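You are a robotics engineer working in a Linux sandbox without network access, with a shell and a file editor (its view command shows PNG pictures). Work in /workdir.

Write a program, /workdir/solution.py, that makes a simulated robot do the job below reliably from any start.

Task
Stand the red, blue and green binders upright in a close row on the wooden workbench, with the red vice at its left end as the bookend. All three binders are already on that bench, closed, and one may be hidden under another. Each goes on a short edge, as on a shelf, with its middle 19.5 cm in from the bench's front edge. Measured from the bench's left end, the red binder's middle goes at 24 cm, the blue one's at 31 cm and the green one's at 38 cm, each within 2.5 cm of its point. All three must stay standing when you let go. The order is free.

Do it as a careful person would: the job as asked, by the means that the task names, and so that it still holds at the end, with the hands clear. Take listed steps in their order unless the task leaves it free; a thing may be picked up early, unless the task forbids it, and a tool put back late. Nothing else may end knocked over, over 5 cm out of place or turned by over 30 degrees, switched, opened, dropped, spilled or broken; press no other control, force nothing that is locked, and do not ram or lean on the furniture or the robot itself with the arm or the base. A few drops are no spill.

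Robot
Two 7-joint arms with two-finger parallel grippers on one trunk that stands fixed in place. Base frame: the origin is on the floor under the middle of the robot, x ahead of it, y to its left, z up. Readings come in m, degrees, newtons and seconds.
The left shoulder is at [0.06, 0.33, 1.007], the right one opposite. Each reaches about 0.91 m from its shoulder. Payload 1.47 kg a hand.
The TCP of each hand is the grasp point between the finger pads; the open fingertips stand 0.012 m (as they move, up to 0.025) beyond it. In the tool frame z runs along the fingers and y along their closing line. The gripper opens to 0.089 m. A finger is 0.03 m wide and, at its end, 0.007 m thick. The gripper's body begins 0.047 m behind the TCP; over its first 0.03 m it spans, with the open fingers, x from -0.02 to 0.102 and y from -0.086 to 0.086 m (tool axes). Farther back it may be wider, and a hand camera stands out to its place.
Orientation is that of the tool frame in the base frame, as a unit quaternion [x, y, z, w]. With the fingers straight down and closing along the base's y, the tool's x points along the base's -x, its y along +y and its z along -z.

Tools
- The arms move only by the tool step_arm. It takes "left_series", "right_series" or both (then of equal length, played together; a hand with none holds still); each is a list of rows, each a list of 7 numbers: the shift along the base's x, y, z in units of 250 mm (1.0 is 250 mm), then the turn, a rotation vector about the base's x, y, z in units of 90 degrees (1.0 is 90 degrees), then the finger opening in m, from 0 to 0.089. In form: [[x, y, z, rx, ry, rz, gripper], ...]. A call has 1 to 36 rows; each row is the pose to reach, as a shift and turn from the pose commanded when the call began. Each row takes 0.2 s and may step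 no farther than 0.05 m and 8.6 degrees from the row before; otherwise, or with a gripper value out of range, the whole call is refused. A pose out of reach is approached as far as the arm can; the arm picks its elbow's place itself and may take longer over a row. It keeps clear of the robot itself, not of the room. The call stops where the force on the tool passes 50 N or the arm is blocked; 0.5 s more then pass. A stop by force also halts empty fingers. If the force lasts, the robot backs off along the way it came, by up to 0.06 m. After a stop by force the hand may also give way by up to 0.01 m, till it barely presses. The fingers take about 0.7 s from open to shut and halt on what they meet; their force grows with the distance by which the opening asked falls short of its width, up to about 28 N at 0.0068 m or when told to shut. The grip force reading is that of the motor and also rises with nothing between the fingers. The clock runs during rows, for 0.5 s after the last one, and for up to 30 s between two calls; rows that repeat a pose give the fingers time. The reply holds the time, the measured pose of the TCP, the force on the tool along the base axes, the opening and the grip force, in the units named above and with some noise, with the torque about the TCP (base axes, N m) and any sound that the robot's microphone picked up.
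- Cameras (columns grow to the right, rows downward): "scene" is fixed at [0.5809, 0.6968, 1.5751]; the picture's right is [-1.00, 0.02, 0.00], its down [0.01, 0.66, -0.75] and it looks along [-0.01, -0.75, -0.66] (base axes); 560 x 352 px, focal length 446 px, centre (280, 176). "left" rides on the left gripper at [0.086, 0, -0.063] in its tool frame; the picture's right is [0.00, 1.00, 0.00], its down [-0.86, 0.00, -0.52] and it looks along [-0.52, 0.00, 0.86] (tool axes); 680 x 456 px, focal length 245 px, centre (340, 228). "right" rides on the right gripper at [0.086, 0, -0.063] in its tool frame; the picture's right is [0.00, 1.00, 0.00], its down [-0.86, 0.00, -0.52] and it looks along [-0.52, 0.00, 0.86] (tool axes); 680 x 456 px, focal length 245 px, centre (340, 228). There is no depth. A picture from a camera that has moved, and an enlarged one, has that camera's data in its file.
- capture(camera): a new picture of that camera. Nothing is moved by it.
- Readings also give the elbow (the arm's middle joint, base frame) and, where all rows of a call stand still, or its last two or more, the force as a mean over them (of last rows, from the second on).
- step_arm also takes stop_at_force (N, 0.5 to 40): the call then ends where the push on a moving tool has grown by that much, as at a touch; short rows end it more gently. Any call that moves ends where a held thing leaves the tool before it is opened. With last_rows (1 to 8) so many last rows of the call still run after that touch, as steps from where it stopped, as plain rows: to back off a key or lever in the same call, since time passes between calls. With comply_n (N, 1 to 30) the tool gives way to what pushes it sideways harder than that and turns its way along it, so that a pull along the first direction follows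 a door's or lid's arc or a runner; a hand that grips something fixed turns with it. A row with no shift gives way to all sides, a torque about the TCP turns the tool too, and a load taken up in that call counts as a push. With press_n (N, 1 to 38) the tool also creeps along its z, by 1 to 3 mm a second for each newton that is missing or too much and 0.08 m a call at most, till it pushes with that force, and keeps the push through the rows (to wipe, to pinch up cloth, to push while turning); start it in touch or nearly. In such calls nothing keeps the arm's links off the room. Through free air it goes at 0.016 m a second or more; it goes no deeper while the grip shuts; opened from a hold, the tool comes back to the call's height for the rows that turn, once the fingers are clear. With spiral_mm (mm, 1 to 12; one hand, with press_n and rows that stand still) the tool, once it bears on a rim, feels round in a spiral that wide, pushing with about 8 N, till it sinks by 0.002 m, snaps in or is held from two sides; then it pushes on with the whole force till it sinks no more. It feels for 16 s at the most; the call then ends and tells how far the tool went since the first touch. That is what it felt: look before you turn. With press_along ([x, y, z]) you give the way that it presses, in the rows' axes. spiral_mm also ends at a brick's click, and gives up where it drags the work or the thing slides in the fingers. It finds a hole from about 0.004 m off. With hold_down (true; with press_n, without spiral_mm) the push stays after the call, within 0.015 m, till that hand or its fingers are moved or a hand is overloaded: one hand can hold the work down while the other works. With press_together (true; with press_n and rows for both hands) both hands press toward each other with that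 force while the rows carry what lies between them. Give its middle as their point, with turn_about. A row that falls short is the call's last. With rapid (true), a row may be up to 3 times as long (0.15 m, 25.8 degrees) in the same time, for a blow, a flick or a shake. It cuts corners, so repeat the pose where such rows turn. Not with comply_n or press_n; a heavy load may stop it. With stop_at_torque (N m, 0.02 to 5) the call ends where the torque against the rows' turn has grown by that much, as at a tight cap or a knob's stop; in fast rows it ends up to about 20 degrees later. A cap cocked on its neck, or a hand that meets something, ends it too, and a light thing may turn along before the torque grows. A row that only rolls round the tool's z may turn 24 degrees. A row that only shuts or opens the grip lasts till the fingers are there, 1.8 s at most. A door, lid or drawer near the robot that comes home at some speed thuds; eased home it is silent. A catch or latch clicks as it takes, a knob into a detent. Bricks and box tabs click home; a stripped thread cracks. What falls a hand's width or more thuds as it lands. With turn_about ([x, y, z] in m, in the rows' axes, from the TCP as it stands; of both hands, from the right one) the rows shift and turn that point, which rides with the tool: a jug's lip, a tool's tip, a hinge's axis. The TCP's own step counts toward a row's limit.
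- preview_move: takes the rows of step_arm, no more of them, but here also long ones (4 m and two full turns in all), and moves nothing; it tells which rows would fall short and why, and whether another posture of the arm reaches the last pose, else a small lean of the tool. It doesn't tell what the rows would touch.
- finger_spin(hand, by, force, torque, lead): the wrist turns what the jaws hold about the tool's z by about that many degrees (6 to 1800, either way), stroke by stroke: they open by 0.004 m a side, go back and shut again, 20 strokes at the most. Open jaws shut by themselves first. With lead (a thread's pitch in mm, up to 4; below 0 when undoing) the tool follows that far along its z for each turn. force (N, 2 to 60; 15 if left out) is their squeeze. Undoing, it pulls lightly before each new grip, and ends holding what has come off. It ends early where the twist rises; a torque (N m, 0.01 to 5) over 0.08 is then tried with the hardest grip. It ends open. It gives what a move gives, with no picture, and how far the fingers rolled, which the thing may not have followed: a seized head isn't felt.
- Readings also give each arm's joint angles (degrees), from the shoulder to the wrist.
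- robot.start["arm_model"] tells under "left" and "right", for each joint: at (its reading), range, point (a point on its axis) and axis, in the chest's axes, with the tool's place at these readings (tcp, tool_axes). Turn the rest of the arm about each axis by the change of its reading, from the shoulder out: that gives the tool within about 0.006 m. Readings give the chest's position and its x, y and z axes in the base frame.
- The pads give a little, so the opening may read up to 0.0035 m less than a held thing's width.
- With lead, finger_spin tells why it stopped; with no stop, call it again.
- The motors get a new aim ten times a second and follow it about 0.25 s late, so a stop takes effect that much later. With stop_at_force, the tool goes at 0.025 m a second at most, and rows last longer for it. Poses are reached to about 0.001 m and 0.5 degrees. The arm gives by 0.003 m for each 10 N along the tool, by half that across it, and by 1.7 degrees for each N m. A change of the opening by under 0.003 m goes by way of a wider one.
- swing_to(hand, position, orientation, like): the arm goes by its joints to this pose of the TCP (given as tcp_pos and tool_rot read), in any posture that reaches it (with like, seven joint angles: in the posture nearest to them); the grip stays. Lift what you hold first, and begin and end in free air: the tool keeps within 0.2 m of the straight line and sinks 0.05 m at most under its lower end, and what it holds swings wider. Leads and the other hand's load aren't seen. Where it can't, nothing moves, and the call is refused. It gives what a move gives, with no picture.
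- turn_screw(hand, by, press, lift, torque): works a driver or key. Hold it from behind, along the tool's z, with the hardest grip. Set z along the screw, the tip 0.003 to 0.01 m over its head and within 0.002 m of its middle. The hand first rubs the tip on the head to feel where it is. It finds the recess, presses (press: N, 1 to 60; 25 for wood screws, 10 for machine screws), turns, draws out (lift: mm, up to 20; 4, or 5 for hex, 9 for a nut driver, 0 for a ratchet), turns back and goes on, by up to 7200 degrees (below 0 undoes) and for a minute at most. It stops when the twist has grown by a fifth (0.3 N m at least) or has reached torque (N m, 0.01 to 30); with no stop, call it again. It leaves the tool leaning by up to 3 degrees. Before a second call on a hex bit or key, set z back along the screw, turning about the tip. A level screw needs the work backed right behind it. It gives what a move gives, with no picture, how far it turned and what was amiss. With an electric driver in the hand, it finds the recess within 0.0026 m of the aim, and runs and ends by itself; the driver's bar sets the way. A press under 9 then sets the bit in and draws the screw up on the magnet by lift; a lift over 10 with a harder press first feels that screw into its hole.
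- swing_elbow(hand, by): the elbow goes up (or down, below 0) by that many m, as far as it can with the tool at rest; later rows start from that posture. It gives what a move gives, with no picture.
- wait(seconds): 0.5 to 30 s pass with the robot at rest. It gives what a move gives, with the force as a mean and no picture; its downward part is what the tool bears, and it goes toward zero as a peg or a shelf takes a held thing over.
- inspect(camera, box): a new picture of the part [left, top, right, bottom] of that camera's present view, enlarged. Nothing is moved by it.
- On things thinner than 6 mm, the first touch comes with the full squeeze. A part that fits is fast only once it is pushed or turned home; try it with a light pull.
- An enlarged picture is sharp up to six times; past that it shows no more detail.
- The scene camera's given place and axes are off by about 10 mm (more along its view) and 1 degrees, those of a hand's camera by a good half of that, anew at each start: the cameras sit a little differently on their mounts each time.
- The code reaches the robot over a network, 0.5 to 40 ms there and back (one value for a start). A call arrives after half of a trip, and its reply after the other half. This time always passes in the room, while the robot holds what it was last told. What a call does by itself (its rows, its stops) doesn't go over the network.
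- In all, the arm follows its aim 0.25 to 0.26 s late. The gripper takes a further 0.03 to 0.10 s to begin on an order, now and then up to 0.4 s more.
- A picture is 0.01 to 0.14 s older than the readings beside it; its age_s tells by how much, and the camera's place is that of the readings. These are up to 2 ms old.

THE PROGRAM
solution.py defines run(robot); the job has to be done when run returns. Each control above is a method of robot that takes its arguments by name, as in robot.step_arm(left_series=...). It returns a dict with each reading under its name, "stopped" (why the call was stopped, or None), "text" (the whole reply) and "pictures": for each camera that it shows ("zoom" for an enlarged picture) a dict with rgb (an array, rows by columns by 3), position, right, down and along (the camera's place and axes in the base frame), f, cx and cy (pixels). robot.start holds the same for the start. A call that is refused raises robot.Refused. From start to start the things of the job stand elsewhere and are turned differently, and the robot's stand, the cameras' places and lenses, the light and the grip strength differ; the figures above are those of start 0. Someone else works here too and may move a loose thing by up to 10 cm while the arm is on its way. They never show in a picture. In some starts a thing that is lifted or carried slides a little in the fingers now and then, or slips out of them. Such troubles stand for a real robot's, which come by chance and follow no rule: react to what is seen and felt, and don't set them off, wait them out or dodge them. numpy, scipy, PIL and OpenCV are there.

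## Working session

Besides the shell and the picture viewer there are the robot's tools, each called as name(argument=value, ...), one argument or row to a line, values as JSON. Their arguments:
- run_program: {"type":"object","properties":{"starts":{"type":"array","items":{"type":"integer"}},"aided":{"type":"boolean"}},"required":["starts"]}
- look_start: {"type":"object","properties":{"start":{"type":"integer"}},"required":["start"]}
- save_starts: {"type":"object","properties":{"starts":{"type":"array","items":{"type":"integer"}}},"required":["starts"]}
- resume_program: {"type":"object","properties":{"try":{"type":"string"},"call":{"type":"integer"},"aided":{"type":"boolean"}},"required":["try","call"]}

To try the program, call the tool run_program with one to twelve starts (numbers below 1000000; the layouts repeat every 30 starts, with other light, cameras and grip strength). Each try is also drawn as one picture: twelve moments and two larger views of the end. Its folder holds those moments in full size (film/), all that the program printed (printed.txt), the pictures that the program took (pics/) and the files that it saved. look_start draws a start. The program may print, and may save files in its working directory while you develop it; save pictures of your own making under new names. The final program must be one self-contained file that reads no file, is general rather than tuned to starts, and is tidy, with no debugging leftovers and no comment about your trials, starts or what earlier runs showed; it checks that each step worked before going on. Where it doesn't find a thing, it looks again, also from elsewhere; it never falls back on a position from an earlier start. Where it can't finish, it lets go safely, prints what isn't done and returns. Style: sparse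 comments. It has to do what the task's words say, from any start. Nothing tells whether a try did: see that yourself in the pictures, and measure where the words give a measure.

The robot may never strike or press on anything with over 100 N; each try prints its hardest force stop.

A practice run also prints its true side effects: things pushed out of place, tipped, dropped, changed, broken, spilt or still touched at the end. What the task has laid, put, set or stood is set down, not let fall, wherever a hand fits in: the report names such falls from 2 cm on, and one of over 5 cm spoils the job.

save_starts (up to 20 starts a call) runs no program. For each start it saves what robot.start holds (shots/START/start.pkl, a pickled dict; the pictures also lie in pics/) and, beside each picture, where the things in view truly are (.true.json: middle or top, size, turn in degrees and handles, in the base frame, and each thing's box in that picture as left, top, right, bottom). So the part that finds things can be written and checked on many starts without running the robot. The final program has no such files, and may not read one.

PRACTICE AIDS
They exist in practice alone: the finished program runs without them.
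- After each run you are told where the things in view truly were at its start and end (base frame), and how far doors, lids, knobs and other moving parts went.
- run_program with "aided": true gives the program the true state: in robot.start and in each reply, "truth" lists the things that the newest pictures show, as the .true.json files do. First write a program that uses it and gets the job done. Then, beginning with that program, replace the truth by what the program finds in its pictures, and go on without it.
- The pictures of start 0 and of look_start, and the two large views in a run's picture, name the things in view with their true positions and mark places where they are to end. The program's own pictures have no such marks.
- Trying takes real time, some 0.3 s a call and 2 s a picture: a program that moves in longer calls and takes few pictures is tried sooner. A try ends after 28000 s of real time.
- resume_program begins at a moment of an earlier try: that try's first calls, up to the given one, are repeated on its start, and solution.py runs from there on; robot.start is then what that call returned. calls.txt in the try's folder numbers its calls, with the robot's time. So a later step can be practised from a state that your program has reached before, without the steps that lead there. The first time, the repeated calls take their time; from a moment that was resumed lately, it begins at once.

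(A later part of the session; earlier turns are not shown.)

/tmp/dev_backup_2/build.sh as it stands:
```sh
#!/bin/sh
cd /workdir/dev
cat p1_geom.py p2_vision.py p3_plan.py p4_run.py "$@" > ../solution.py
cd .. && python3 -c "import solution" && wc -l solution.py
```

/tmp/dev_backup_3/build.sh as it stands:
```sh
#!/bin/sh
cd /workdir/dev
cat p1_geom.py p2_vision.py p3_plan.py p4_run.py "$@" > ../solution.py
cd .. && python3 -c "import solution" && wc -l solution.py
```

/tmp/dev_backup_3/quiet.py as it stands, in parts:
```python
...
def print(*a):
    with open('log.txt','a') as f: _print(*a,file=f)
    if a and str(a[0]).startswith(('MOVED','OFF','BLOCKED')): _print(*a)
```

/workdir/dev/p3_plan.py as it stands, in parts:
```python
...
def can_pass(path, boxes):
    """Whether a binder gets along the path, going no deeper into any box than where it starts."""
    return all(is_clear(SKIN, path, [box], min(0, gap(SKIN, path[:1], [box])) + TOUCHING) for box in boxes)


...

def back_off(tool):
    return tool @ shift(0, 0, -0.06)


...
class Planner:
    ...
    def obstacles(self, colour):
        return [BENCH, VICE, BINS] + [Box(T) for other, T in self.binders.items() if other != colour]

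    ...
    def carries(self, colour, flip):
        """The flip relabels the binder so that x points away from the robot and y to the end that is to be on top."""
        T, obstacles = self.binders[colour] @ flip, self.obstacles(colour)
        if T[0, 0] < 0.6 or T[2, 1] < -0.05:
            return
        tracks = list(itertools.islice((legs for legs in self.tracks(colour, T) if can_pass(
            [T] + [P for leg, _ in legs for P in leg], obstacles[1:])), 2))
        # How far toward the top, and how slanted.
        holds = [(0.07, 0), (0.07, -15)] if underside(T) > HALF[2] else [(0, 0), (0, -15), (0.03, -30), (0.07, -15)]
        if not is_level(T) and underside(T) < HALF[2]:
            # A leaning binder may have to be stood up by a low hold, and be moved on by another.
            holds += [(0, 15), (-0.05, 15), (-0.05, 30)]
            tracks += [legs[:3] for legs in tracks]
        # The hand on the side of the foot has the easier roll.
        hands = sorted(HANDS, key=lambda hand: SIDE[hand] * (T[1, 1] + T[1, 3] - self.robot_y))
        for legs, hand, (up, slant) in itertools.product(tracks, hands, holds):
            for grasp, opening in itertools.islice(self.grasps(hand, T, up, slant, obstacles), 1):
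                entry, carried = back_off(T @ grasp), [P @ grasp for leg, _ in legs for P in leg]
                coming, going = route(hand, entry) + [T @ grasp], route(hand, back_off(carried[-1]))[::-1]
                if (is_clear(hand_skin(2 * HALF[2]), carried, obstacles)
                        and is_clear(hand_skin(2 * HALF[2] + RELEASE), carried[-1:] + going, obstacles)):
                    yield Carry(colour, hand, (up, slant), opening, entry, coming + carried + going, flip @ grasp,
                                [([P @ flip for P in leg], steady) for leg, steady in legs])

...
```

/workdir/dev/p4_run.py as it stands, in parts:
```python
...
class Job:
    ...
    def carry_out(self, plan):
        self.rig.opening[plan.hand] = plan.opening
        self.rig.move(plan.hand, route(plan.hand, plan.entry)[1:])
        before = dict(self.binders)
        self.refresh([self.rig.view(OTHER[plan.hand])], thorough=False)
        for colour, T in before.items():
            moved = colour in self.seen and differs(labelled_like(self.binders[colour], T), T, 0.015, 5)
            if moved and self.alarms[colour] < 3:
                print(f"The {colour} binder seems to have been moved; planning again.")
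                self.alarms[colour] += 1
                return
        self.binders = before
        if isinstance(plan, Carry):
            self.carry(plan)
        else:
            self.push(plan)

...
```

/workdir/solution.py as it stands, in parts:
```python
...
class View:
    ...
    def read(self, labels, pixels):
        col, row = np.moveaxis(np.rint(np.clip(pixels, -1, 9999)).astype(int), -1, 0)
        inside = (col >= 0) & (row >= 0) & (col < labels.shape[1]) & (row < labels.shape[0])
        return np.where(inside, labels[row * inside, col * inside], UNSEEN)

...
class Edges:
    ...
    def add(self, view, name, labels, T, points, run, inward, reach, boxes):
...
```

```bash
cd /workdir; python3 - <<'E'
p='dev/p4_run.py'; s=open(p).read()
s=s.replace('''        self.binders = before
        if isinstance''','''        self.binders = before
        self.seen.discard(plan.colour)
        if isinstance''')
open(p,'w').write(s)
p='dev/p3_plan.py'; s=open(p).read()
old=s[s.index("        tracks = list(itertools.islice("):s.index("        # How far toward the top")]
new='''        tracks = (legs for legs in self.tracks(colour, T) if can_pass([T] + joined(legs), obstacles[1:]))
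        tracks = list(itertools.islice(tracks, 2))
'''
s=s.replace(old,new)
s=s.replace("[P @ grasp for leg, _ in legs for P in leg]","[P @ grasp for P in joined(legs)]")
s=s.replace('''def back_off(tool):''','''def joined(legs):
    return [T for leg, _ in legs for T in leg]


def back_off(tool):''')
open(p,'w').write(s)
E
dev/build.sh; awk 'length>120{print FILENAME": "FNR": "length}' solution.py; python3 -m pyflakes solution.py 2>&1 | head; python3 - <<'E'
import ast,re,collections
src=open('/workdir/solution.py').read(); t=ast.parse(src)
names=set()
for n in ast.walk(t):
    if isinstance(n,(ast.FunctionDef,ast.ClassDef)): names.add(n.name)
    if isinstance(n,ast.Name) and isinstance(n.ctx,ast.Store): names.add(n.id)
    if isinstance(n,ast.alias): names.add(n.asname or n.name)
    if isinstance(n,ast.Attribute) and isinstance(n.ctx,ast.Store): names.add(n.attr)
    if isinstance(n,ast.arg): names.add(n.arg)
print([n for n in names if len(re.findall(r'\b'+n+r'\b',src))<2])
E
grep -n "#" solution.py | grep -v -- "-----"; sed -n '/^class Planner/,/def grasps/p' solution.py
```

```text
1110 solution.py
python3.13: No module named pyflakes
[]
196:        # The grey floor and the wood make two peaks, a fixed step apart in red and blue.
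269:        # An edge can be found only where a few pixels of the face beside it show.
295:        # Seen from outside, the wood of the top runs on down the side of the slab.
338:    # Roll, pitch, height of the support and doubt about the roll.
347:        # What each label is worth on a cover, on any narrow side, and on the pages.
422:                # The covers are rounded, and the pages begin a cover's thickness in.
546:# The outer binders go a little outward, to leave room for a finger.
664:            # A cover that belongs nearer the vice is carried off in its own turn.
709:        # How far toward the top, and how slanted.
712:            # A leaning binder may have to be stood up by a low hold, and be moved on by another.
715:        # The hand on the side of the foot has the easier roll.
781:                # An arm that straightens fully can lock, so it must be able to reach a little farther.
789:# Joint angles with the elbow up, for a hand that points down and for one that points ahead.
908:    # Looking
986:    # Acting
class Planner:
    """Proposes moves in which neither hand nor binder meets anything, the best first."""

    def __init__(self, binders, robot_y):
        self.binders, self.robot_y = binders, robot_y

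    def obstacles(self, colour):
        return [BENCH, VICE, BINS] + [Box(T) for other, T in self.binders.items() if other != colour]

    def options(self, colour):
        T = self.binders[colour]
        covers = [other for other, upper in self.binders.items() if lies_on(upper, T)]
        for other in covers:
            # A cover that belongs nearer the vice is carried off in its own turn.
            if PLACES[other] < PLACES[colour]:
                yield from self.uncovering(colour, other)
        if not covers:
            for flip in FLIPS:
                yield from self.carries(colour, flip)
            yield from self.pulls(colour)

    def tracks(self, colour, T):
        """Ways to the binder's place, as legs, each with whether the binder can stand at its end.

        The grip can't hold a binder level by its edge, so the binder skims its support as it rolls upright,
        and steps down from another binder tipped, with its weight nearer under the fingers.
        """
        (x, y), (goal_x, goal_y) = T[:2, 3], AIMS[colour]
        height = 2 * HALF[2] * round(underside(T) / (2 * HALF[2]))
        pitch, lane = (25 if height > 0 else 0), max(x, 0.05)
        angles = Rotation.from_matrix(T[:3, :3]).as_euler("ZYX", degrees=True)
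        angles[2] = (angles[2] + 90) % 360 - 90
        for aside in (0, -0.04, 0.04, -0.09):
            raised = upright(x if pitch else lane, y + aside, height, pitch)
            roll = []
            for share in np.linspace(0, 1, 7):
                turned = angles + (np.array([0, pitch, 90]) - angles) * (share ** 2, share ** 2, share)
                centre = T[:2, 3] + share ** 2 * (raised[:2, 3] - T[:2, 3])
                roll.append(resting(pose(Rotation.from_euler("ZYX", turned, degrees=True).as_matrix()),
                                    *centre, height + SKIM))
            stages = [(roll[:3], False), (roll[3:5], False), (roll[5:], not pitch)]
            rolling = [(roll, True)] if is_standing(T) else stages
            slide = [([upright(lane, goal_y, 0)], True), ([upright(goal_x, goal_y, 0)], True)]
            if not pitch:
                yield rolling + slide
                continue
            for landing in goal_y - np.array([0.09, 0.04, 0]):
                step = [upright(lane, landing, height, pitch), upright(lane, landing, 0, pitch)]
                straighten = [upright(lane, landing, 0, share * pitch) for share in (0.5, 0)]
                yield rolling + [(step, False), (straighten, True)] + slide

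    def carries(self, colour, flip):
        """The flip relabels the binder so that x points away from the robot and y to the end that is to be on top."""
        T, obstacles = self.binders[colour] @ flip, self.obstacles(colour)
        if T[0, 0] < 0.6 or T[2, 1] < -0.05:
            return
        tracks = (legs for legs in self.tracks(colour, T) if can_pass([T] + joined(legs), obstacles[1:]))
        tracks = list(itertools.islice(tracks, 2))
        # How far toward the top, and how slanted.
        holds = [(0.07, 0), (0.07, -15)] if underside(T) > HALF[2] else [(0, 0), (0, -15), (0.03, -30), (0.07, -15)]
        if not is_level(T) and underside(T) < HALF[2]:
            # A leaning binder may have to be stood up by a low hold, and be moved on by another.
            holds += [(0, 15), (-0.05, 15), (-0.05, 30)]
            tracks += [legs[:3] for legs in tracks]
        # The hand on the side of the foot has the easier roll.
        hands = sorted(HANDS, key=lambda hand: SIDE[hand] * (T[1, 1] + T[1, 3] - self.robot_y))
        for legs, hand, (up, slant) in itertools.product(tracks, hands, holds):
            for grasp, opening in itertools.islice(self.grasps(hand, T, up, slant, obstacles), 1):
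                entry, carried = back_off(T @ grasp), [P @ grasp for P in joined(legs)]
                coming, going = route(hand, entry) + [T @ grasp], route(hand, back_off(carried[-1]))[::-1]
                if (is_clear(hand_skin(2 * HALF[2]), carried, obstacles)
                        and is_clear(hand_skin(2 * HALF[2] + RELEASE), carried[-1:] + going, obstacles)):
                    yield Carry(colour, hand, (up, slant), opening, entry, coming + carried + going, flip @ grasp,
                                [([P @ flip for P in leg], steady) for leg, steady in legs])

    def grasps(self, hand, T, up, slant, obstacles):
```

```bash
cd /workdir; cp solution.py /tmp/solution_v3.py; grep -c "truth\|pickle\|open(" solution.py
```

```text
0
```

run_program(
  starts=[2000,2001,2002,2003,2004,2005,2006,2007,2008,2009,2010,2011],
)

```text
start 2000: the program ran to its end; ended at 223 s after 118 calls; force stops 0; side effects: none; picture: runs/033_start2000/film.png
truly, at the start (base frame, m): report binder middle [0.65, 0.13, 0.925], turned 26.0 degrees; fitting bench top top [0.905, -0.3, 0.9], turned -90.0 degrees; report binder middle [0.64, -0.155, 0.975], turned 50.0 degrees; report binder middle [0.65, -0.165, 0.925], turned 20.0 degrees; vice screw bar middle [0.5, 0.36, 0.946], turned to -0.0 degrees (shut 0.0, open 200.0); vice jaw middle [0.574, 0.36, 0.97], slid to -0.0 (shut 0.0, open 0.08)
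truly, at the end (base frame, m): report binder middle [0.773, 0.214, 1.045], turned 90.0 degrees; fitting bench top top [0.905, -0.3, 0.9], turned -90.0 degrees; report binder middle [0.775, 0.138, 1.045], turned 90.0 degrees; report binder middle [0.776, 0.066, 1.045], turned 90.0 degrees; vice jaw middle [0.574, 0.36, 0.97], slid to -0.0 (shut 0.0, open 0.08); vice screw bar middle [0.5, 0.36, 0.946], turned to -0.0 degrees (shut 0.0, open 200.0)
truly, parts that move: vice screw bar turns from 0 (shut) to 200 (open) degrees: -0 at the start, -0 to -0 on the way, -0 at the end; vice jaw slides from 0 (shut) to 80 (open) mm: -0 at the start, -0 to -0 on the way, -0 at the end
All three binders stand in their places.

start 2001: the program ran to its end; ended at 219 s after 116 calls; force stops 0; side effects: none; picture: runs/033_start2001/film.png
truly, at the start (base frame, m): report binder middle [0.65, 0.13, 0.925], turned 26.0 degrees; report binder middle [0.64, -0.155, 0.975], turned 50.0 degrees; report binder middle [0.65, -0.165, 0.925], turned 20.0 degrees; vice screw bar middle [0.5, 0.36, 0.946], turned to -0.0 degrees (shut 0.0, open 200.0); vice jaw middle [0.574, 0.36, 0.97], slid to -0.0 (shut 0.0, open 0.08)
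truly, at the end (base frame, m): report binder middle [0.773, 0.216, 1.045], turned 90.0 degrees; fitting bench top top [0.905, -0.3, 0.9], turned -90.0 degrees; report binder middle [0.771, 0.139, 1.045], turned 90.0 degrees; report binder middle [0.772, 0.064, 1.045], turned 90.0 degrees; vice jaw middle [0.574, 0.36, 0.97], slid to -0.0 (shut 0.0, open 0.08); vice screw bar middle [0.5, 0.36, 0.946], turned to -0.0 degrees (shut 0.0, open 200.0)
truly, parts that move: vice screw bar turns from 0 (shut) to 200 (open) degrees: -0 at the start, -0 to -0 on the way, -0 at the end; vice jaw slides from 0 (shut) to 80 (open) mm: -0 at the start, -0 to -0 on the way, -0 at the end
All three binders stand in their places.

start 2002: the program ran to its end; ended at 214 s after 116 calls; force stops 0; side effects: none; picture: runs/033_start2002/film.png
truly, at the start (base frame, m): report binder middle [0.55, 0.08, 0.925], turned 26.0 degrees; fitting bench top top [0.805, -0.35, 0.9], turned -90.0 degrees; report binder middle [0.54, -0.205, 0.975], turned 50.0 degrees; report binder middle [0.55, -0.215, 0.925], turned 20.0 degrees; vice screw bar middle [0.4, 0.31, 0.946], turned to -0.0 degrees (shut 0.0, open 200.0); vice jaw middle [0.474, 0.31, 0.97], slid to -0.0 (shut 0.0, open 0.08)
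truly, at the end (base frame, m): report binder middle [0.672, 0.165, 1.045], turned 90.0 degrees; fitting bench top top [0.805, -0.35, 0.9], turned -90.0 degrees; report binder middle [0.672, 0.09, 1.045], turned 90.0 degrees; report binder middle [0.674, 0.016, 1.045], turned 90.0 degrees; vice jaw middle [0.474, 0.31, 0.97], slid to -0.0 (shut 0.0, open 0.08); vice screw bar middle [0.4, 0.31, 0.946], turned to -0.0 degrees (shut 0.0, open 200.0)
truly, parts that move: vice screw bar turns from 0 (shut) to 200 (open) degrees: -0 at the start, -0 to -0 on the way, -0 at the end; vice jaw slides from 0 (shut) to 80 (open) mm: -0 at the start, -0 to -0 on the way, -0 at the end
All three binders stand in their places.

start 2003: the program ran to its end; ended at 213 s after 115 calls; force stops 0; side effects: none; picture: runs/033_start2003/film.png
truly, at the start (base frame, m): report binder middle [0.55, 0.18, 0.925], turned 26.0 degrees; fitting bench top top [0.805, -0.25, 0.9], turned -90.0 degrees; report binder middle [0.54, -0.105, 0.975], turned 50.0 degrees; report binder middle [0.55, -0.115, 0.925], turned 20.0 degrees; vice screw bar middle [0.4, 0.41, 0.946], turned to -0.0 degrees (shut 0.0, open 200.0); vice jaw middle [0.474, 0.41, 0.97], slid to -0.0 (shut 0.0, open 0.08)
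truly, at the end (base frame, m): report binder middle [0.672, 0.263, 1.045], turned 91.0 degrees; fitting bench top top [0.805, -0.25, 0.9], turned -90.0 degrees; report binder middle [0.672, 0.187, 1.045], turned 90.0 degrees; report binder middle [0.674, 0.112, 1.045], turned 90.0 degrees; vice jaw middle [0.474, 0.41, 0.97], slid to -0.0 (shut 0.0, open 0.08); vice screw bar middle [0.4, 0.41, 0.946], turned to -0.0 degrees (shut 0.0, open 200.0)
truly, parts that move: vice screw bar turns from 0 (shut) to 200 (open) degrees: -0 at the start, -0 to -0 on the way, -0 at the end; vice jaw slides from 0 (shut) to 80 (open) mm: -0 at the start, -0 to -0 on the way, -0 at the end
All three binders stand in their places.

start 2004: the program ran to its end; ended at 220 s after 118 calls; force stops 0; side effects: none; picture: runs/033_start2004/film.png
truly, at the start (base frame, m): report binder middle [0.55, 0.18, 0.925], turned 26.0 degrees; fitting bench top top [0.805, -0.25, 0.9], turned -90.0 degrees; report binder middle [0.54, -0.105, 0.975], turned 50.0 degrees; report binder middle [0.55, -0.115, 0.925], turned 20.0 degrees; vice screw bar middle [0.4, 0.41, 0.946], turned to -0.0 degrees (shut 0.0, open 200.0); vice jaw middle [0.475, 0.41, 0.97], slid to -0.0 (shut 0.0, open 0.08)
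truly, at the end (base frame, m): report binder middle [0.674, 0.266, 1.045], turned 91.0 degrees; fitting bench top top [0.805, -0.25, 0.9], turned -90.0 degrees; report binder middle [0.673, 0.188, 1.045], turned 90.0 degrees; report binder middle [0.676, 0.113, 1.045], turned 90.0 degrees; vice jaw middle [0.475, 0.41, 0.97], slid to -0.0 (shut 0.0, open 0.08); vice screw bar middle [0.4, 0.41, 0.946], turned to -0.0 degrees (shut 0.0, open 200.0)
truly, parts that move: vice screw bar turns from 0 (shut) to 200 (open) degrees: -0 at the start, -0 to -0 on the way, -0 at the end; vice jaw slides from 0 (shut) to 80 (open) mm: -0 at the start, -0 to -0 on the way, -0 at the end
All three binders stand in their places.

start 2005: the program ran to its end; ended at 213 s after 114 calls; force stops 0; side effects: none; picture: runs/033_start2005/film.png
truly, at the start (base frame, m): report binder middle [0.55, 0.13, 0.925], turned 26.0 degrees; fitting bench top top [0.805, -0.3, 0.9], turned -90.0 degrees; report binder middle [0.54, -0.155, 0.975], turned 50.0 degrees; report binder middle [0.55, -0.165, 0.925], turned 20.0 degrees; vice jaw middle [0.474, 0.36, 0.97], slid to -0.0 (shut 0.0, open 0.08); vice screw bar middle [0.4, 0.36, 0.946], turned to -0.0 degrees (shut 0.0, open 200.0)
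truly, at the end (base frame, m): report binder middle [0.673, 0.217, 1.045], turned 91.0 degrees; fitting bench top top [0.805, -0.3, 0.9], turned -90.0 degrees; report binder middle [0.671, 0.141, 1.045], turned 90.0 degrees; report binder middle [0.672, 0.066, 1.045], turned 90.0 degrees; vice jaw middle [0.474, 0.36, 0.97], slid to -0.0 (shut 0.0, open 0.08); vice screw bar middle [0.4, 0.36, 0.946], turned to -0.0 degrees (shut 0.0, open 200.0)
truly, parts that move: vice jaw slides from 0 (shut) to 80 (open) mm: -0 at the start, -0 to -0 on the way, -0 at the end; vice screw bar turns from 0 (shut) to 200 (open) degrees: -0 at the start, -0 to -0 on the way, -0 at the end
All three binders stand in their places.

start 2006: the program ran to its end; ended at 214 s after 118 calls; force stops 0; side effects: none; picture: runs/033_start2006/film.png
truly, at the start (base frame, m): report binder middle [0.6, 0.18, 0.925], turned 26.0 degrees; fitting bench top top [0.855, -0.25, 0.9], turned -90.0 degrees; report binder middle [0.59, -0.105, 0.975], turned 50.0 degrees; report binder middle [0.6, -0.115, 0.925], turned 20.0 degrees; vice screw bar middle [0.45, 0.41, 0.946], turned to -0.0 degrees (shut 0.0, open 200.0); vice jaw middle [0.525, 0.41, 0.97], slid to -0.0 (shut 0.0, open 0.08)
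truly, at the end (base frame, m): report binder middle [0.726, 0.266, 1.045], turned 90.0 degrees; fitting bench top top [0.855, -0.25, 0.9], turned -90.0 degrees; report binder middle [0.726, 0.191, 1.045], turned 90.0 degrees; report binder middle [0.723, 0.115, 1.045], turned 90.0 degrees; vice jaw middle [0.525, 0.41, 0.97], slid to -0.0 (shut 0.0, open 0.08); vice screw bar middle [0.45, 0.41, 0.946], turned to -0.0 degrees (shut 0.0, open 200.0)
truly, parts that move: vice screw bar turns from 0 (shut) to 200 (open) degrees: -0 at the start, -0 to -0 on the way, -0 at the end; vice jaw slides from 0 (shut) to 80 (open) mm: -0 at the start, -0 to -0 on the way, -0 at the end
All three binders stand in their places.

start 2007: the program ran to its end; ended at 216 s after 117 calls; force stops 0; side effects: none; picture: runs/033_start2007/film.png
truly, at the start (base frame, m): report binder middle [0.6, 0.13, 0.925], turned 26.0 degrees; report binder middle [0.59, -0.155, 0.975], turned 50.0 degrees; report binder middle [0.6, -0.165, 0.925], turned 20.0 degrees; vice screw bar middle [0.45, 0.36, 0.946], turned to -0.0 degrees (shut 0.0, open 200.0); vice jaw middle [0.524, 0.36, 0.97], slid to -0.0 (shut 0.0, open 0.08)
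truly, at the end (base frame, m): report binder middle [0.726, 0.209, 1.045], turned 89.0 degrees; fitting bench top top [0.855, -0.3, 0.9], turned -90.0 degrees; report binder middle [0.723, 0.136, 1.045], turned 90.0 degrees; report binder middle [0.724, 0.063, 1.045], turned 90.0 degrees; vice jaw middle [0.524, 0.36, 0.97], slid to -0.0 (shut 0.0, open 0.08); vice screw bar middle [0.45, 0.36, 0.946], turned to -0.0 degrees (shut 0.0, open 200.0)
truly, parts that move: vice screw bar turns from 0 (shut) to 200 (open) degrees: -0 at the start, -0 to -0 on the way, -0 at the end; vice jaw slides from 0 (shut) to 80 (open) mm: -0 at the start, -0 to -0 on the way, -0 at the end
All three binders stand in their places.

start 2008: the program ran to its end; ended at 216 s after 117 calls; force stops 0; side effects: none; picture: runs/033_start2008/film.png
truly, at the start (base frame, m): report binder middle [0.55, 0.13, 0.925], turned 26.0 degrees; fitting bench top top [0.805, -0.3, 0.9], turned -90.0 degrees; report binder middle [0.54, -0.155, 0.975], turned 50.0 degrees; report binder middle [0.55, -0.165, 0.925], turned 20.0 degrees; vice screw bar middle [0.4, 0.36, 0.946], turned to -0.0 degrees (shut 0.0, open 200.0); vice jaw middle [0.475, 0.36, 0.97], slid to -0.0 (shut 0.0, open 0.08)
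truly, at the end (base frame, m): report binder middle [0.673, 0.214, 1.045], turned 90.0 degrees; fitting bench top top [0.805, -0.3, 0.9], turned -90.0 degrees; report binder middle [0.675, 0.139, 1.045], turned 90.0 degrees; report binder middle [0.673, 0.065, 1.045], turned 90.0 degrees; vice jaw middle [0.475, 0.36, 0.97], slid to -0.0 (shut 0.0, open 0.08); vice screw bar middle [0.4, 0.36, 0.946], turned to -0.0 degrees (shut 0.0, open 200.0)
truly, parts that move: vice screw bar turns from 0 (shut) to 200 (open) degrees: -0 at the start, -0 to -0 on the way, -0 at the end; vice jaw slides from 0 (shut) to 80 (open) mm: -0 at the start, -0 to -0 on the way, -0 at the end
All three binders stand in their places.

start 2009: the program ran to its end; ended at 209 s after 111 calls; force stops 0; side effects: none; picture: runs/033_start2009/film.png
truly, at the start (base frame, m): report binder middle [0.6, 0.08, 0.925], turned 26.0 degrees; fitting bench top top [0.855, -0.35, 0.9], turned -90.0 degrees; report binder middle [0.59, -0.205, 0.975], turned 50.0 degrees; report binder middle [0.6, -0.215, 0.925], turned 20.0 degrees; vice screw bar middle [0.45, 0.31, 0.946], turned to -0.0 degrees (shut 0.0, open 200.0); vice jaw middle [0.525, 0.31, 0.97], slid to -0.0 (shut 0.0, open 0.08)
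truly, at the end (base frame, m): report binder middle [0.726, 0.164, 1.045], turned 90.0 degrees; fitting bench top top [0.855, -0.35, 0.9], turned -90.0 degrees; report binder middle [0.723, 0.089, 1.045], turned 90.0 degrees; report binder middle [0.726, 0.014, 1.045], turned 89.0 degrees; vice jaw middle [0.525, 0.31, 0.97], slid to -0.0 (shut 0.0, open 0.08); vice screw bar middle [0.45, 0.31, 0.946], turned to -0.0 degrees (shut 0.0, open 200.0)
truly, parts that move: vice screw bar turns from 0 (shut) to 200 (open) degrees: -0 at the start, -0 to -0 on the way, -0 at the end; vice jaw slides from 0 (shut) to 80 (open) mm: -0 at the start, -0 to -0 on the way, -0 at the end
All three binders stand in their places.

start 2010: the program ran to its end; ended at 218 s after 118 calls; force stops 0; side effects: none; picture: runs/033_start2010/film.png
truly, at the start (base frame, m): report binder middle [0.65, 0.18, 0.925], turned 26.0 degrees; fitting bench top top [0.905, -0.25, 0.9], turned -90.0 degrees; report binder middle [0.64, -0.105, 0.975], turned 50.0 degrees; report binder middle [0.65, -0.115, 0.925], turned 20.0 degrees; vice screw bar middle [0.5, 0.41, 0.946], turned to -0.0 degrees (shut 0.0, open 200.0); vice jaw middle [0.574, 0.41, 0.97], slid to -0.0 (shut 0.0, open 0.08)
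truly, at the end (base frame, m): report binder middle [0.776, 0.266, 1.045], turned 90.0 degrees; fitting bench top top [0.905, -0.25, 0.9], turned -90.0 degrees; report binder middle [0.771, 0.19, 1.045], turned 90.0 degrees; report binder middle [0.772, 0.116, 1.045], turned 90.0 degrees; vice jaw middle [0.574, 0.41, 0.97], slid to -0.0 (shut 0.0, open 0.08); vice screw bar middle [0.5, 0.41, 0.946], turned to -0.0 degrees (shut 0.0, open 200.0)
truly, parts that move: vice screw bar turns from 0 (shut) to 200 (open) degrees: -0 at the start, -0 to -0 on the way, -0 at the end; vice jaw slides from 0 (shut) to 80 (open) mm: -0 at the start, -0 to -0 on the way, -0 at the end
All three binders stand in their places.

start 2011: the program ran to its end; ended at 214 s after 120 calls; force stops 0; side effects: none; picture: runs/033_start2011/film.png
truly, at the start (base frame, m): report binder middle [0.55, 0.13, 0.925], turned 26.0 degrees; report binder middle [0.54, -0.155, 0.975], turned 50.0 degrees; report binder middle [0.55, -0.165, 0.925], turned 20.0 degrees; vice screw bar middle [0.4, 0.36, 0.946], turned to -0.0 degrees (shut 0.0, open 200.0); vice jaw middle [0.474, 0.36, 0.97], slid to -0.0 (shut 0.0, open 0.08)
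truly, at the end (base frame, m): report binder middle [0.673, 0.211, 1.045], turned 90.0 degrees; fitting bench top top [0.805, -0.3, 0.9], turned -90.0 degrees; report binder middle [0.669, 0.137, 1.045], turned 90.0 degrees; report binder middle [0.676, 0.062, 1.045], turned 90.0 degrees; vice jaw middle [0.474, 0.36, 0.97], slid to -0.0 (shut 0.0, open 0.08); vice screw bar middle [0.4, 0.36, 0.946], turned to -0.0 degrees (shut 0.0, open 200.0)
truly, parts that move: vice screw bar turns from 0 (shut) to 200 (open) degrees: -0 at the start, -0 to -0 on the way, -0 at the end; vice jaw slides from 0 (shut) to 80 (open) mm: -0 at the start, -0 to -0 on the way, -0 at the end
All three binders stand in their places.
```

View /workdir/runs/033_start2011/film.png

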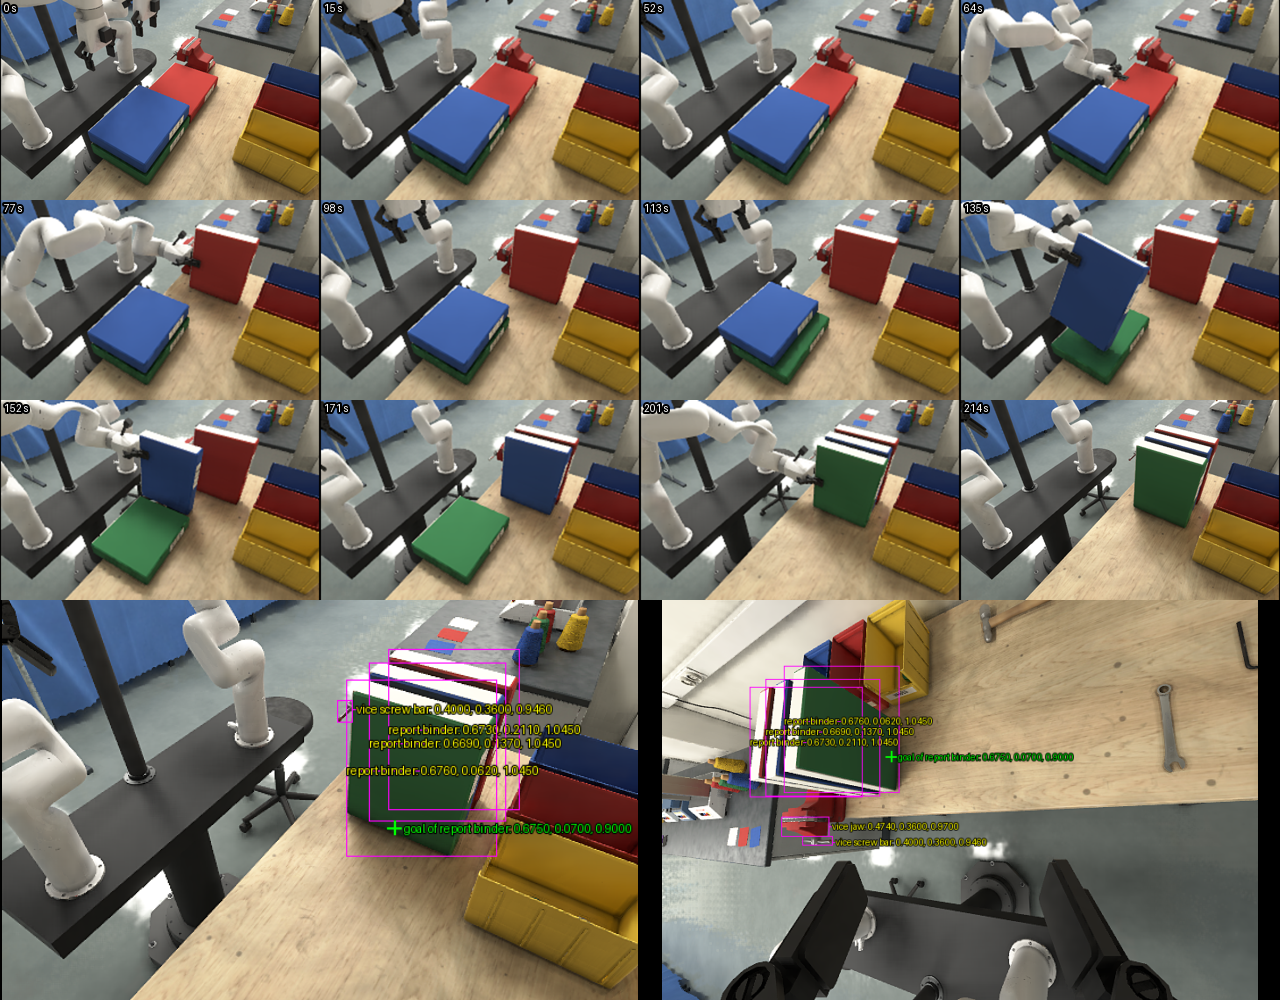

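run_program(
  starts=[31412,47103,58264,69335,70416,81527,92638,103749,214870,325981,437102,548213],
)

```text
start 31412: the program ran to its end; ended at 218 s after 117 calls; force stops 0; side effects: none; picture: runs/034_start31412/film.png
truly, at the start (base frame, m): report binder middle [0.55, 0.18, 0.925], turned 26.0 degrees; fitting bench top top [0.805, -0.25, 0.9], turned -90.0 degrees; report binder middle [0.54, -0.105, 0.975], turned 50.0 degrees; report binder middle [0.55, -0.115, 0.925], turned 20.0 degrees; vice screw bar middle [0.4, 0.41, 0.946], turned to -0.0 degrees (shut 0.0, open 200.0); vice jaw middle [0.474, 0.41, 0.97], slid to -0.0 (shut 0.0, open 0.08)
truly, at the end (base frame, m): report binder middle [0.673, 0.266, 1.045], turned 91.0 degrees; fitting bench top top [0.805, -0.25, 0.9], turned -90.0 degrees; report binder middle [0.666, 0.192, 1.045], turned 89.0 degrees; report binder middle [0.672, 0.116, 1.045], turned 90.0 degrees; vice jaw middle [0.474, 0.41, 0.97], slid to -0.0 (shut 0.0, open 0.08); vice screw bar middle [0.4, 0.41, 0.946], turned to -0.0 degrees (shut 0.0, open 200.0)
truly, parts that move: vice screw bar turns from 0 (shut) to 200 (open) degrees: -0 at the start, -0 to -0 on the way, -0 at the end; vice jaw slides from 0 (shut) to 80 (open) mm: -0 at the start, -0 to -0 on the way, -0 at the end
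All three binders stand in their places.

start 47103: the program ran to its end; ended at 220 s after 119 calls; force stops 0; side effects: none; picture: runs/034_start47103/film.png
truly, at the start (base frame, m): report binder middle [0.6, 0.13, 0.925], turned 26.0 degrees; fitting bench top top [0.855, -0.3, 0.9], turned -90.0 degrees; report binder middle [0.59, -0.155, 0.975], turned 50.0 degrees; report binder middle [0.6, -0.165, 0.925], turned 20.0 degrees; vice screw bar middle [0.45, 0.36, 0.946], turned to -0.0 degrees (shut 0.0, open 200.0); vice jaw middle [0.524, 0.36, 0.97], slid to -0.0 (shut 0.0, open 0.08)
truly, at the end (base frame, m): report binder middle [0.719, 0.215, 1.045], turned 90.0 degrees; fitting bench top top [0.855, -0.3, 0.9], turned -90.0 degrees; report binder middle [0.721, 0.139, 1.045], turned 90.0 degrees; report binder middle [0.726, 0.065, 1.045], turned 90.0 degrees; vice jaw middle [0.524, 0.36, 0.97], slid to -0.0 (shut 0.0, open 0.08); vice screw bar middle [0.45, 0.36, 0.946], turned to -0.0 degrees (shut 0.0, open 200.0)
truly, parts that move: vice screw bar turns from 0 (shut) to 200 (open) degrees: -0 at the start, -0 to -0 on the way, -0 at the end; vice jaw slides from 0 (shut) to 80 (open) mm: -0 at the start, -0 to -0 on the way, -0 at the end
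All three binders stand in their places.

start 58264: the program ran to its end; ended at 215 s after 119 calls; force stops 0; side effects: none; picture: runs/034_start58264/film.png
truly, at the start (base frame, m): report binder middle [0.6, 0.08, 0.925], turned 26.0 degrees; report binder middle [0.59, -0.205, 0.975], turned 50.0 degrees; report binder middle [0.6, -0.215, 0.925], turned 20.0 degrees; vice screw bar middle [0.45, 0.31, 0.946], turned to -0.0 degrees (shut 0.0, open 200.0); vice jaw middle [0.524, 0.31, 0.97], slid to -0.0 (shut 0.0, open 0.08)
truly, at the end (base frame, m): report binder middle [0.723, 0.166, 1.045], turned 91.0 degrees; fitting bench top top [0.855, -0.35, 0.9], turned -90.0 degrees; report binder middle [0.724, 0.089, 1.045], turned 90.0 degrees; report binder middle [0.724, 0.013, 1.045], turned 90.0 degrees; vice jaw middle [0.524, 0.31, 0.97], slid to -0.0 (shut 0.0, open 0.08); vice screw bar middle [0.45, 0.31, 0.946], turned to -0.0 degrees (shut 0.0, open 200.0)
truly, parts that move: vice screw bar turns from 0 (shut) to 200 (open) degrees: -0 at the start, -0 to -0 on the way, -0 at the end; vice jaw slides from 0 (shut) to 80 (open) mm: -0 at the start, -0 to -0 on the way, -0 at the end
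All three binders stand in their places.

start 69335: the program ran to its end; ended at 212 s after 113 calls; force stops 0; side effects: none; picture: runs/034_start69335/film.png
truly, at the start (base frame, m): report binder middle [0.65, 0.08, 0.925], turned 26.0 degrees; report binder middle [0.64, -0.205, 0.975], turned 50.0 degrees; report binder middle [0.65, -0.215, 0.925], turned 20.0 degrees; vice screw bar middle [0.5, 0.31, 0.946], turned to -0.0 degrees (shut 0.0, open 200.0); vice jaw middle [0.574, 0.31, 0.97], slid to -0.0 (shut 0.0, open 0.08)
truly, at the end (base frame, m): report binder middle [0.774, 0.164, 1.045], turned 90.0 degrees; fitting bench top top [0.905, -0.35, 0.9], turned -90.0 degrees; report binder middle [0.776, 0.089, 1.045], turned 90.0 degrees; report binder middle [0.774, 0.013, 1.045], turned 90.0 degrees; vice jaw middle [0.574, 0.31, 0.97], slid to -0.0 (shut 0.0, open 0.08); vice screw bar middle [0.5, 0.31, 0.946], turned to -0.0 degrees (shut 0.0, open 200.0)
truly, parts that move: vice screw bar turns from 0 (shut) to 200 (open) degrees: -0 at the start, -0 to -0 on the way, -0 at the end; vice jaw slides from 0 (shut) to 80 (open) mm: -0 at the start, -0 to -0 on the way, -0 at the end
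All three binders stand in their places.

start 70416: the program ran to its end; ended at 218 s after 115 calls; force stops 0; side effects: none; picture: runs/034_start70416/film.png
truly, at the start (base frame, m): report binder middle [0.6, 0.13, 0.925], turned 26.0 degrees; fitting bench top top [0.855, -0.3, 0.9], turned -90.0 degrees; report binder middle [0.59, -0.155, 0.975], turned 50.0 degrees; report binder middle [0.6, -0.165, 0.925], turned 20.0 degrees; vice screw bar middle [0.45, 0.36, 0.946], turned to -0.0 degrees (shut 0.0, open 200.0); vice jaw middle [0.524, 0.36, 0.97], slid to -0.0 (shut 0.0, open 0.08)
truly, at the end (base frame, m): report binder middle [0.72, 0.216, 1.045], turned 90.0 degrees; fitting bench top top [0.855, -0.3, 0.9], turned -90.0 degrees; report binder middle [0.725, 0.14, 1.045], turned 90.0 degrees; report binder middle [0.726, 0.064, 1.045], turned 90.0 degrees; vice jaw middle [0.524, 0.36, 0.97], slid to -0.0 (shut 0.0, open 0.08); vice screw bar middle [0.45, 0.36, 0.946], turned to -0.0 degrees (shut 0.0, open 200.0)
truly, parts that move: vice screw bar turns from 0 (shut) to 200 (open) degrees: -0 at the start, -0 to -0 on the way, -0 at the end; vice jaw slides from 0 (shut) to 80 (open) mm: -0 at the start, -0 to -0 on the way, -0 at the end
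All three binders stand in their places.

start 81527: the program ran to its end; ended at 208 s after 111 calls; force stops 0; side effects: none; picture: runs/034_start81527/film.png
truly, at the start (base frame, m): report binder middle [0.6, 0.18, 0.925], turned 26.0 degrees; fitting bench top top [0.855, -0.25, 0.9], turned -90.0 degrees; report binder middle [0.59, -0.105, 0.975], turned 50.0 degrees; report binder middle [0.6, -0.115, 0.925], turned 20.0 degrees; vice screw bar middle [0.45, 0.41, 0.946], turned to -0.0 degrees (shut 0.0, open 200.0); vice jaw middle [0.525, 0.41, 0.97], slid to -0.0 (shut 0.0, open 0.08)
truly, at the end (base frame, m): report binder middle [0.723, 0.266, 1.045], turned 90.0 degrees; fitting bench top top [0.855, -0.25, 0.9], turned -90.0 degrees; report binder middle [0.723, 0.192, 1.045], turned 90.0 degrees; report binder middle [0.724, 0.114, 1.045], turned 89.0 degrees; vice jaw middle [0.525, 0.41, 0.97], slid to -0.0 (shut 0.0, open 0.08); vice screw bar middle [0.45, 0.41, 0.946], turned to -0.0 degrees (shut 0.0, open 200.0)
truly, parts that move: vice screw bar turns from 0 (shut) to 200 (open) degrees: -0 at the start, -0 to -0 on the way, -0 at the end; vice jaw slides from 0 (shut) to 80 (open) mm: -0 at the start, -0 to -0 on the way, -0 at the end
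All three binders stand in their places.

start 92638: the program ran to its end; ended at 218 s after 123 calls; force stops 0; side effects: none; picture: runs/034_start92638/film.png
truly, at the start (base frame, m): report binder middle [0.55, 0.13, 0.925], turned 26.0 degrees; fitting bench top top [0.805, -0.3, 0.9], turned -90.0 degrees; report binder middle [0.54, -0.155, 0.975], turned 50.0 degrees; report binder middle [0.55, -0.165, 0.925], turned 20.0 degrees; vice jaw middle [0.474, 0.36, 0.97], slid to -0.0 (shut 0.0, open 0.08); vice screw bar middle [0.4, 0.36, 0.946], turned to -0.0 degrees (shut 0.0, open 200.0)
truly, at the end (base frame, m): report binder middle [0.675, 0.213, 1.045], turned 90.0 degrees; fitting bench top top [0.805, -0.3, 0.9], turned -90.0 degrees; report binder middle [0.677, 0.137, 1.045], turned 89.0 degrees; report binder middle [0.677, 0.063, 1.045], turned 90.0 degrees; vice jaw middle [0.474, 0.36, 0.97], slid to -0.0 (shut 0.0, open 0.08); vice screw bar middle [0.4, 0.36, 0.946], turned to -0.0 degrees (shut 0.0, open 200.0)
truly, parts that move: vice jaw slides from 0 (shut) to 80 (open) mm: -0 at the start, -0 to -0 on the way, -0 at the end; vice screw bar turns from 0 (shut) to 200 (open) degrees: -0 at the start, -0 to -0 on the way, -0 at the end
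All three binders stand in their places.

start 103749: the program ran to its end; ended at 218 s after 116 calls; force stops 0; side effects: none; picture: runs/034_start103749/film.png
truly, at the start (base frame, m): report binder middle [0.65, 0.18, 0.925], turned 26.0 degrees; report binder middle [0.64, -0.105, 0.975], turned 50.0 degrees; report binder middle [0.65, -0.115, 0.925], turned 20.0 degrees; vice screw bar middle [0.5, 0.41, 0.946], turned to -0.0 degrees (shut 0.0, open 200.0); vice jaw middle [0.575, 0.41, 0.97], slid to -0.0 (shut 0.0, open 0.08)
truly, at the end (base frame, m): report binder middle [0.775, 0.266, 1.045], turned 90.0 degrees; fitting bench top top [0.905, -0.25, 0.9], turned -90.0 degrees; report binder middle [0.769, 0.19, 1.045], turned 90.0 degrees; report binder middle [0.77, 0.116, 1.045], turned 90.0 degrees; vice jaw middle [0.575, 0.41, 0.97], slid to -0.0 (shut 0.0, open 0.08); vice screw bar middle [0.5, 0.41, 0.946], turned to -0.0 degrees (shut 0.0, open 200.0)
truly, parts that move: vice screw bar turns from 0 (shut) to 200 (open) degrees: -0 at the start, -0 to -0 on the way, -0 at the end; vice jaw slides from 0 (shut) to 80 (open) mm: -0 at the start, -0 to -0 on the way, -0 at the end
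All three binders stand in their places.

start 214870: the program ran to its end; ended at 220 s after 118 calls; force stops 0; side effects: none; picture: runs/034_start214870/film.png
truly, at the start (base frame, m): report binder middle [0.6, 0.13, 0.925], turned 26.0 degrees; report binder middle [0.59, -0.155, 0.975], turned 50.0 degrees; report binder middle [0.6, -0.165, 0.925], turned 20.0 degrees; vice screw bar middle [0.45, 0.36, 0.946], turned to -0.0 degrees (shut 0.0, open 200.0); vice jaw middle [0.524, 0.36, 0.97], slid to -0.0 (shut 0.0, open 0.08)
truly, at the end (base frame, m): report binder middle [0.723, 0.215, 1.045], turned 90.0 degrees; fitting bench top top [0.855, -0.3, 0.9], turned -90.0 degrees; report binder middle [0.721, 0.139, 1.045], turned 90.0 degrees; report binder middle [0.728, 0.063, 1.045], turned 90.0 degrees; vice jaw middle [0.524, 0.36, 0.97], slid to -0.0 (shut 0.0, open 0.08); vice screw bar middle [0.45, 0.36, 0.946], turned to -0.0 degrees (shut 0.0, open 200.0)
truly, parts that move: vice screw bar turns from 0 (shut) to 200 (open) degrees: -0 at the start, -0 to -0 on the way, -0 at the end; vice jaw slides from 0 (shut) to 80 (open) mm: -0 at the start, -0 to -0 on the way, -0 at the end
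All three binders stand in their places.

start 325981: the program ran to its end; ended at 225 s after 118 calls; force stops 0; side effects: none; picture: runs/034_start325981/film.png
truly, at the start (base frame, m): report binder middle [0.55, 0.13, 0.925], turned 26.0 degrees; fitting bench top top [0.805, -0.3, 0.9], turned -90.0 degrees; report binder middle [0.54, -0.155, 0.975], turned 50.0 degrees; report binder middle [0.55, -0.165, 0.925], turned 20.0 degrees; vice screw bar middle [0.4, 0.36, 0.946], turned to -0.0 degrees (shut 0.0, open 200.0); vice jaw middle [0.475, 0.36, 0.97], slid to -0.0 (shut 0.0, open 0.08)
truly, at the end (base frame, m): report binder middle [0.675, 0.213, 1.045], turned 91.0 degrees; fitting bench top top [0.805, -0.3, 0.9], turned -90.0 degrees; report binder middle [0.673, 0.138, 1.045], turned 89.0 degrees; report binder middle [0.676, 0.063, 1.045], turned 90.0 degrees; vice jaw middle [0.475, 0.36, 0.97], slid to -0.0 (shut 0.0, open 0.08); vice screw bar middle [0.4, 0.36, 0.946], turned to -0.0 degrees (shut 0.0, open 200.0)
truly, parts that move: vice screw bar turns from 0 (shut) to 200 (open) degrees: -0 at the start, -0 to -0 on the way, -0 at the end; vice jaw slides from 0 (shut) to 80 (open) mm: -0 at the start, -0 to -0 on the way, -0 at the end
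All three binders stand in their places.

start 437102: the program ran to its end; ended at 217 s after 116 calls; force stops 0; side effects: none; picture: runs/034_start437102/film.png
truly, at the start (base frame, m): report binder middle [0.55, 0.18, 0.925], turned 26.0 degrees; fitting bench top top [0.805, -0.25, 0.9], turned -90.0 degrees; report binder middle [0.54, -0.105, 0.975], turned 50.0 degrees; report binder middle [0.55, -0.115, 0.925], turned 20.0 degrees; vice screw bar middle [0.4, 0.41, 0.946], turned to -0.0 degrees (shut 0.0, open 200.0); vice jaw middle [0.475, 0.41, 0.97], slid to -0.0 (shut 0.0, open 0.08)
truly, at the end (base frame, m): report binder middle [0.677, 0.262, 1.045], turned 90.0 degrees; fitting bench top top [0.805, -0.25, 0.9], turned -90.0 degrees; report binder middle [0.673, 0.187, 1.045], turned 90.0 degrees; report binder middle [0.673, 0.114, 1.045], turned 90.0 degrees; vice jaw middle [0.475, 0.41, 0.97], slid to -0.0 (shut 0.0, open 0.08); vice screw bar middle [0.4, 0.41, 0.946], turned to -0.0 degrees (shut 0.0, open 200.0)
truly, parts that move: vice screw bar turns from 0 (shut) to 200 (open) degrees: -0 at the start, -0 to -0 on the way, -0 at the end; vice jaw slides from 0 (shut) to 80 (open) mm: -0 at the start, -0 to -0 on the way, -0 at the end
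All three binders stand in their places.

start 548213: the program ran to its end; ended at 219 s after 117 calls; force stops 0; side effects: none; picture: runs/034_start548213/film.png
truly, at the start (base frame, m): report binder middle [0.55, 0.18, 0.925], turned 26.0 degrees; report binder middle [0.54, -0.105, 0.975], turned 50.0 degrees; report binder middle [0.55, -0.115, 0.925], turned 20.0 degrees; vice screw bar middle [0.4, 0.41, 0.946], turned to -0.0 degrees (shut 0.0, open 200.0); vice jaw middle [0.475, 0.41, 0.97], slid to -0.0 (shut 0.0, open 0.08)
truly, at the end (base frame, m): report binder middle [0.676, 0.266, 1.045], turned 90.0 degrees; fitting bench top top [0.805, -0.25, 0.9], turned -90.0 degrees; report binder middle [0.676, 0.19, 1.045], turned 90.0 degrees; report binder middle [0.673, 0.113, 1.045], turned 90.0 degrees; vice jaw middle [0.475, 0.41, 0.97], slid to -0.0 (shut 0.0, open 0.08); vice screw bar middle [0.4, 0.41, 0.946], turned to -0.0 degrees (shut 0.0, open 200.0)
truly, parts that move: vice screw bar turns from 0 (shut) to 200 (open) degrees: -0 at the start, -0 to -0 on the way, -0 at the end; vice jaw slides from 0 (shut) to 80 (open) mm: -0 at the start, -0 to -0 on the way, -0 at the end
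All three binders stand in their places.
```

```bash
cd /workdir; grep -l "moved" runs/*/printed.txt | while read f; do echo "$f: $(grep -c HARNESS $(dirname $f)/log.txt 2>/dev/null) $(grep moved $f | head -2 | tr '\n' ' ')"; done
```

```text
runs/009_start41/printed.txt: 0 Refused: it found no way there; nothing moved 
runs/011_start22/printed.txt: 0 blue binder: the red one has been moved 
runs/016_start7/printed.txt:  moved [-36 -98 112 166  16 -22   7] [-0.1472, -0.1206, 0.9452] [ -83. -615.   24.] None moved [-39 -94  79 168 -23 -28  15] [-0.1392, -0.1053, 0.994] [ -83. -617.  126.] None 
runs/025_start2/printed.txt: 2 The green binder has been moved; planning again. The green binder has been moved; planning again. 
runs/025_start5/printed.txt: 2 The green binder has been moved; planning again. The green binder has been moved; planning again. 
runs/025_start8/printed.txt: 2 The green binder has been moved; planning again. 
runs/026_start1/printed.txt: 3 The green binder seems to have been moved; planning again. The green binder seems to have been moved; planning again. 
runs/026_start5/printed.txt: 2 The green binder seems to have been moved; planning again. The green binder seems to have been moved; planning again. 
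runs/026_start7/printed.txt: 3 The blue binder seems to have been moved; planning again. The blue binder seems to have been moved; planning again. 
```

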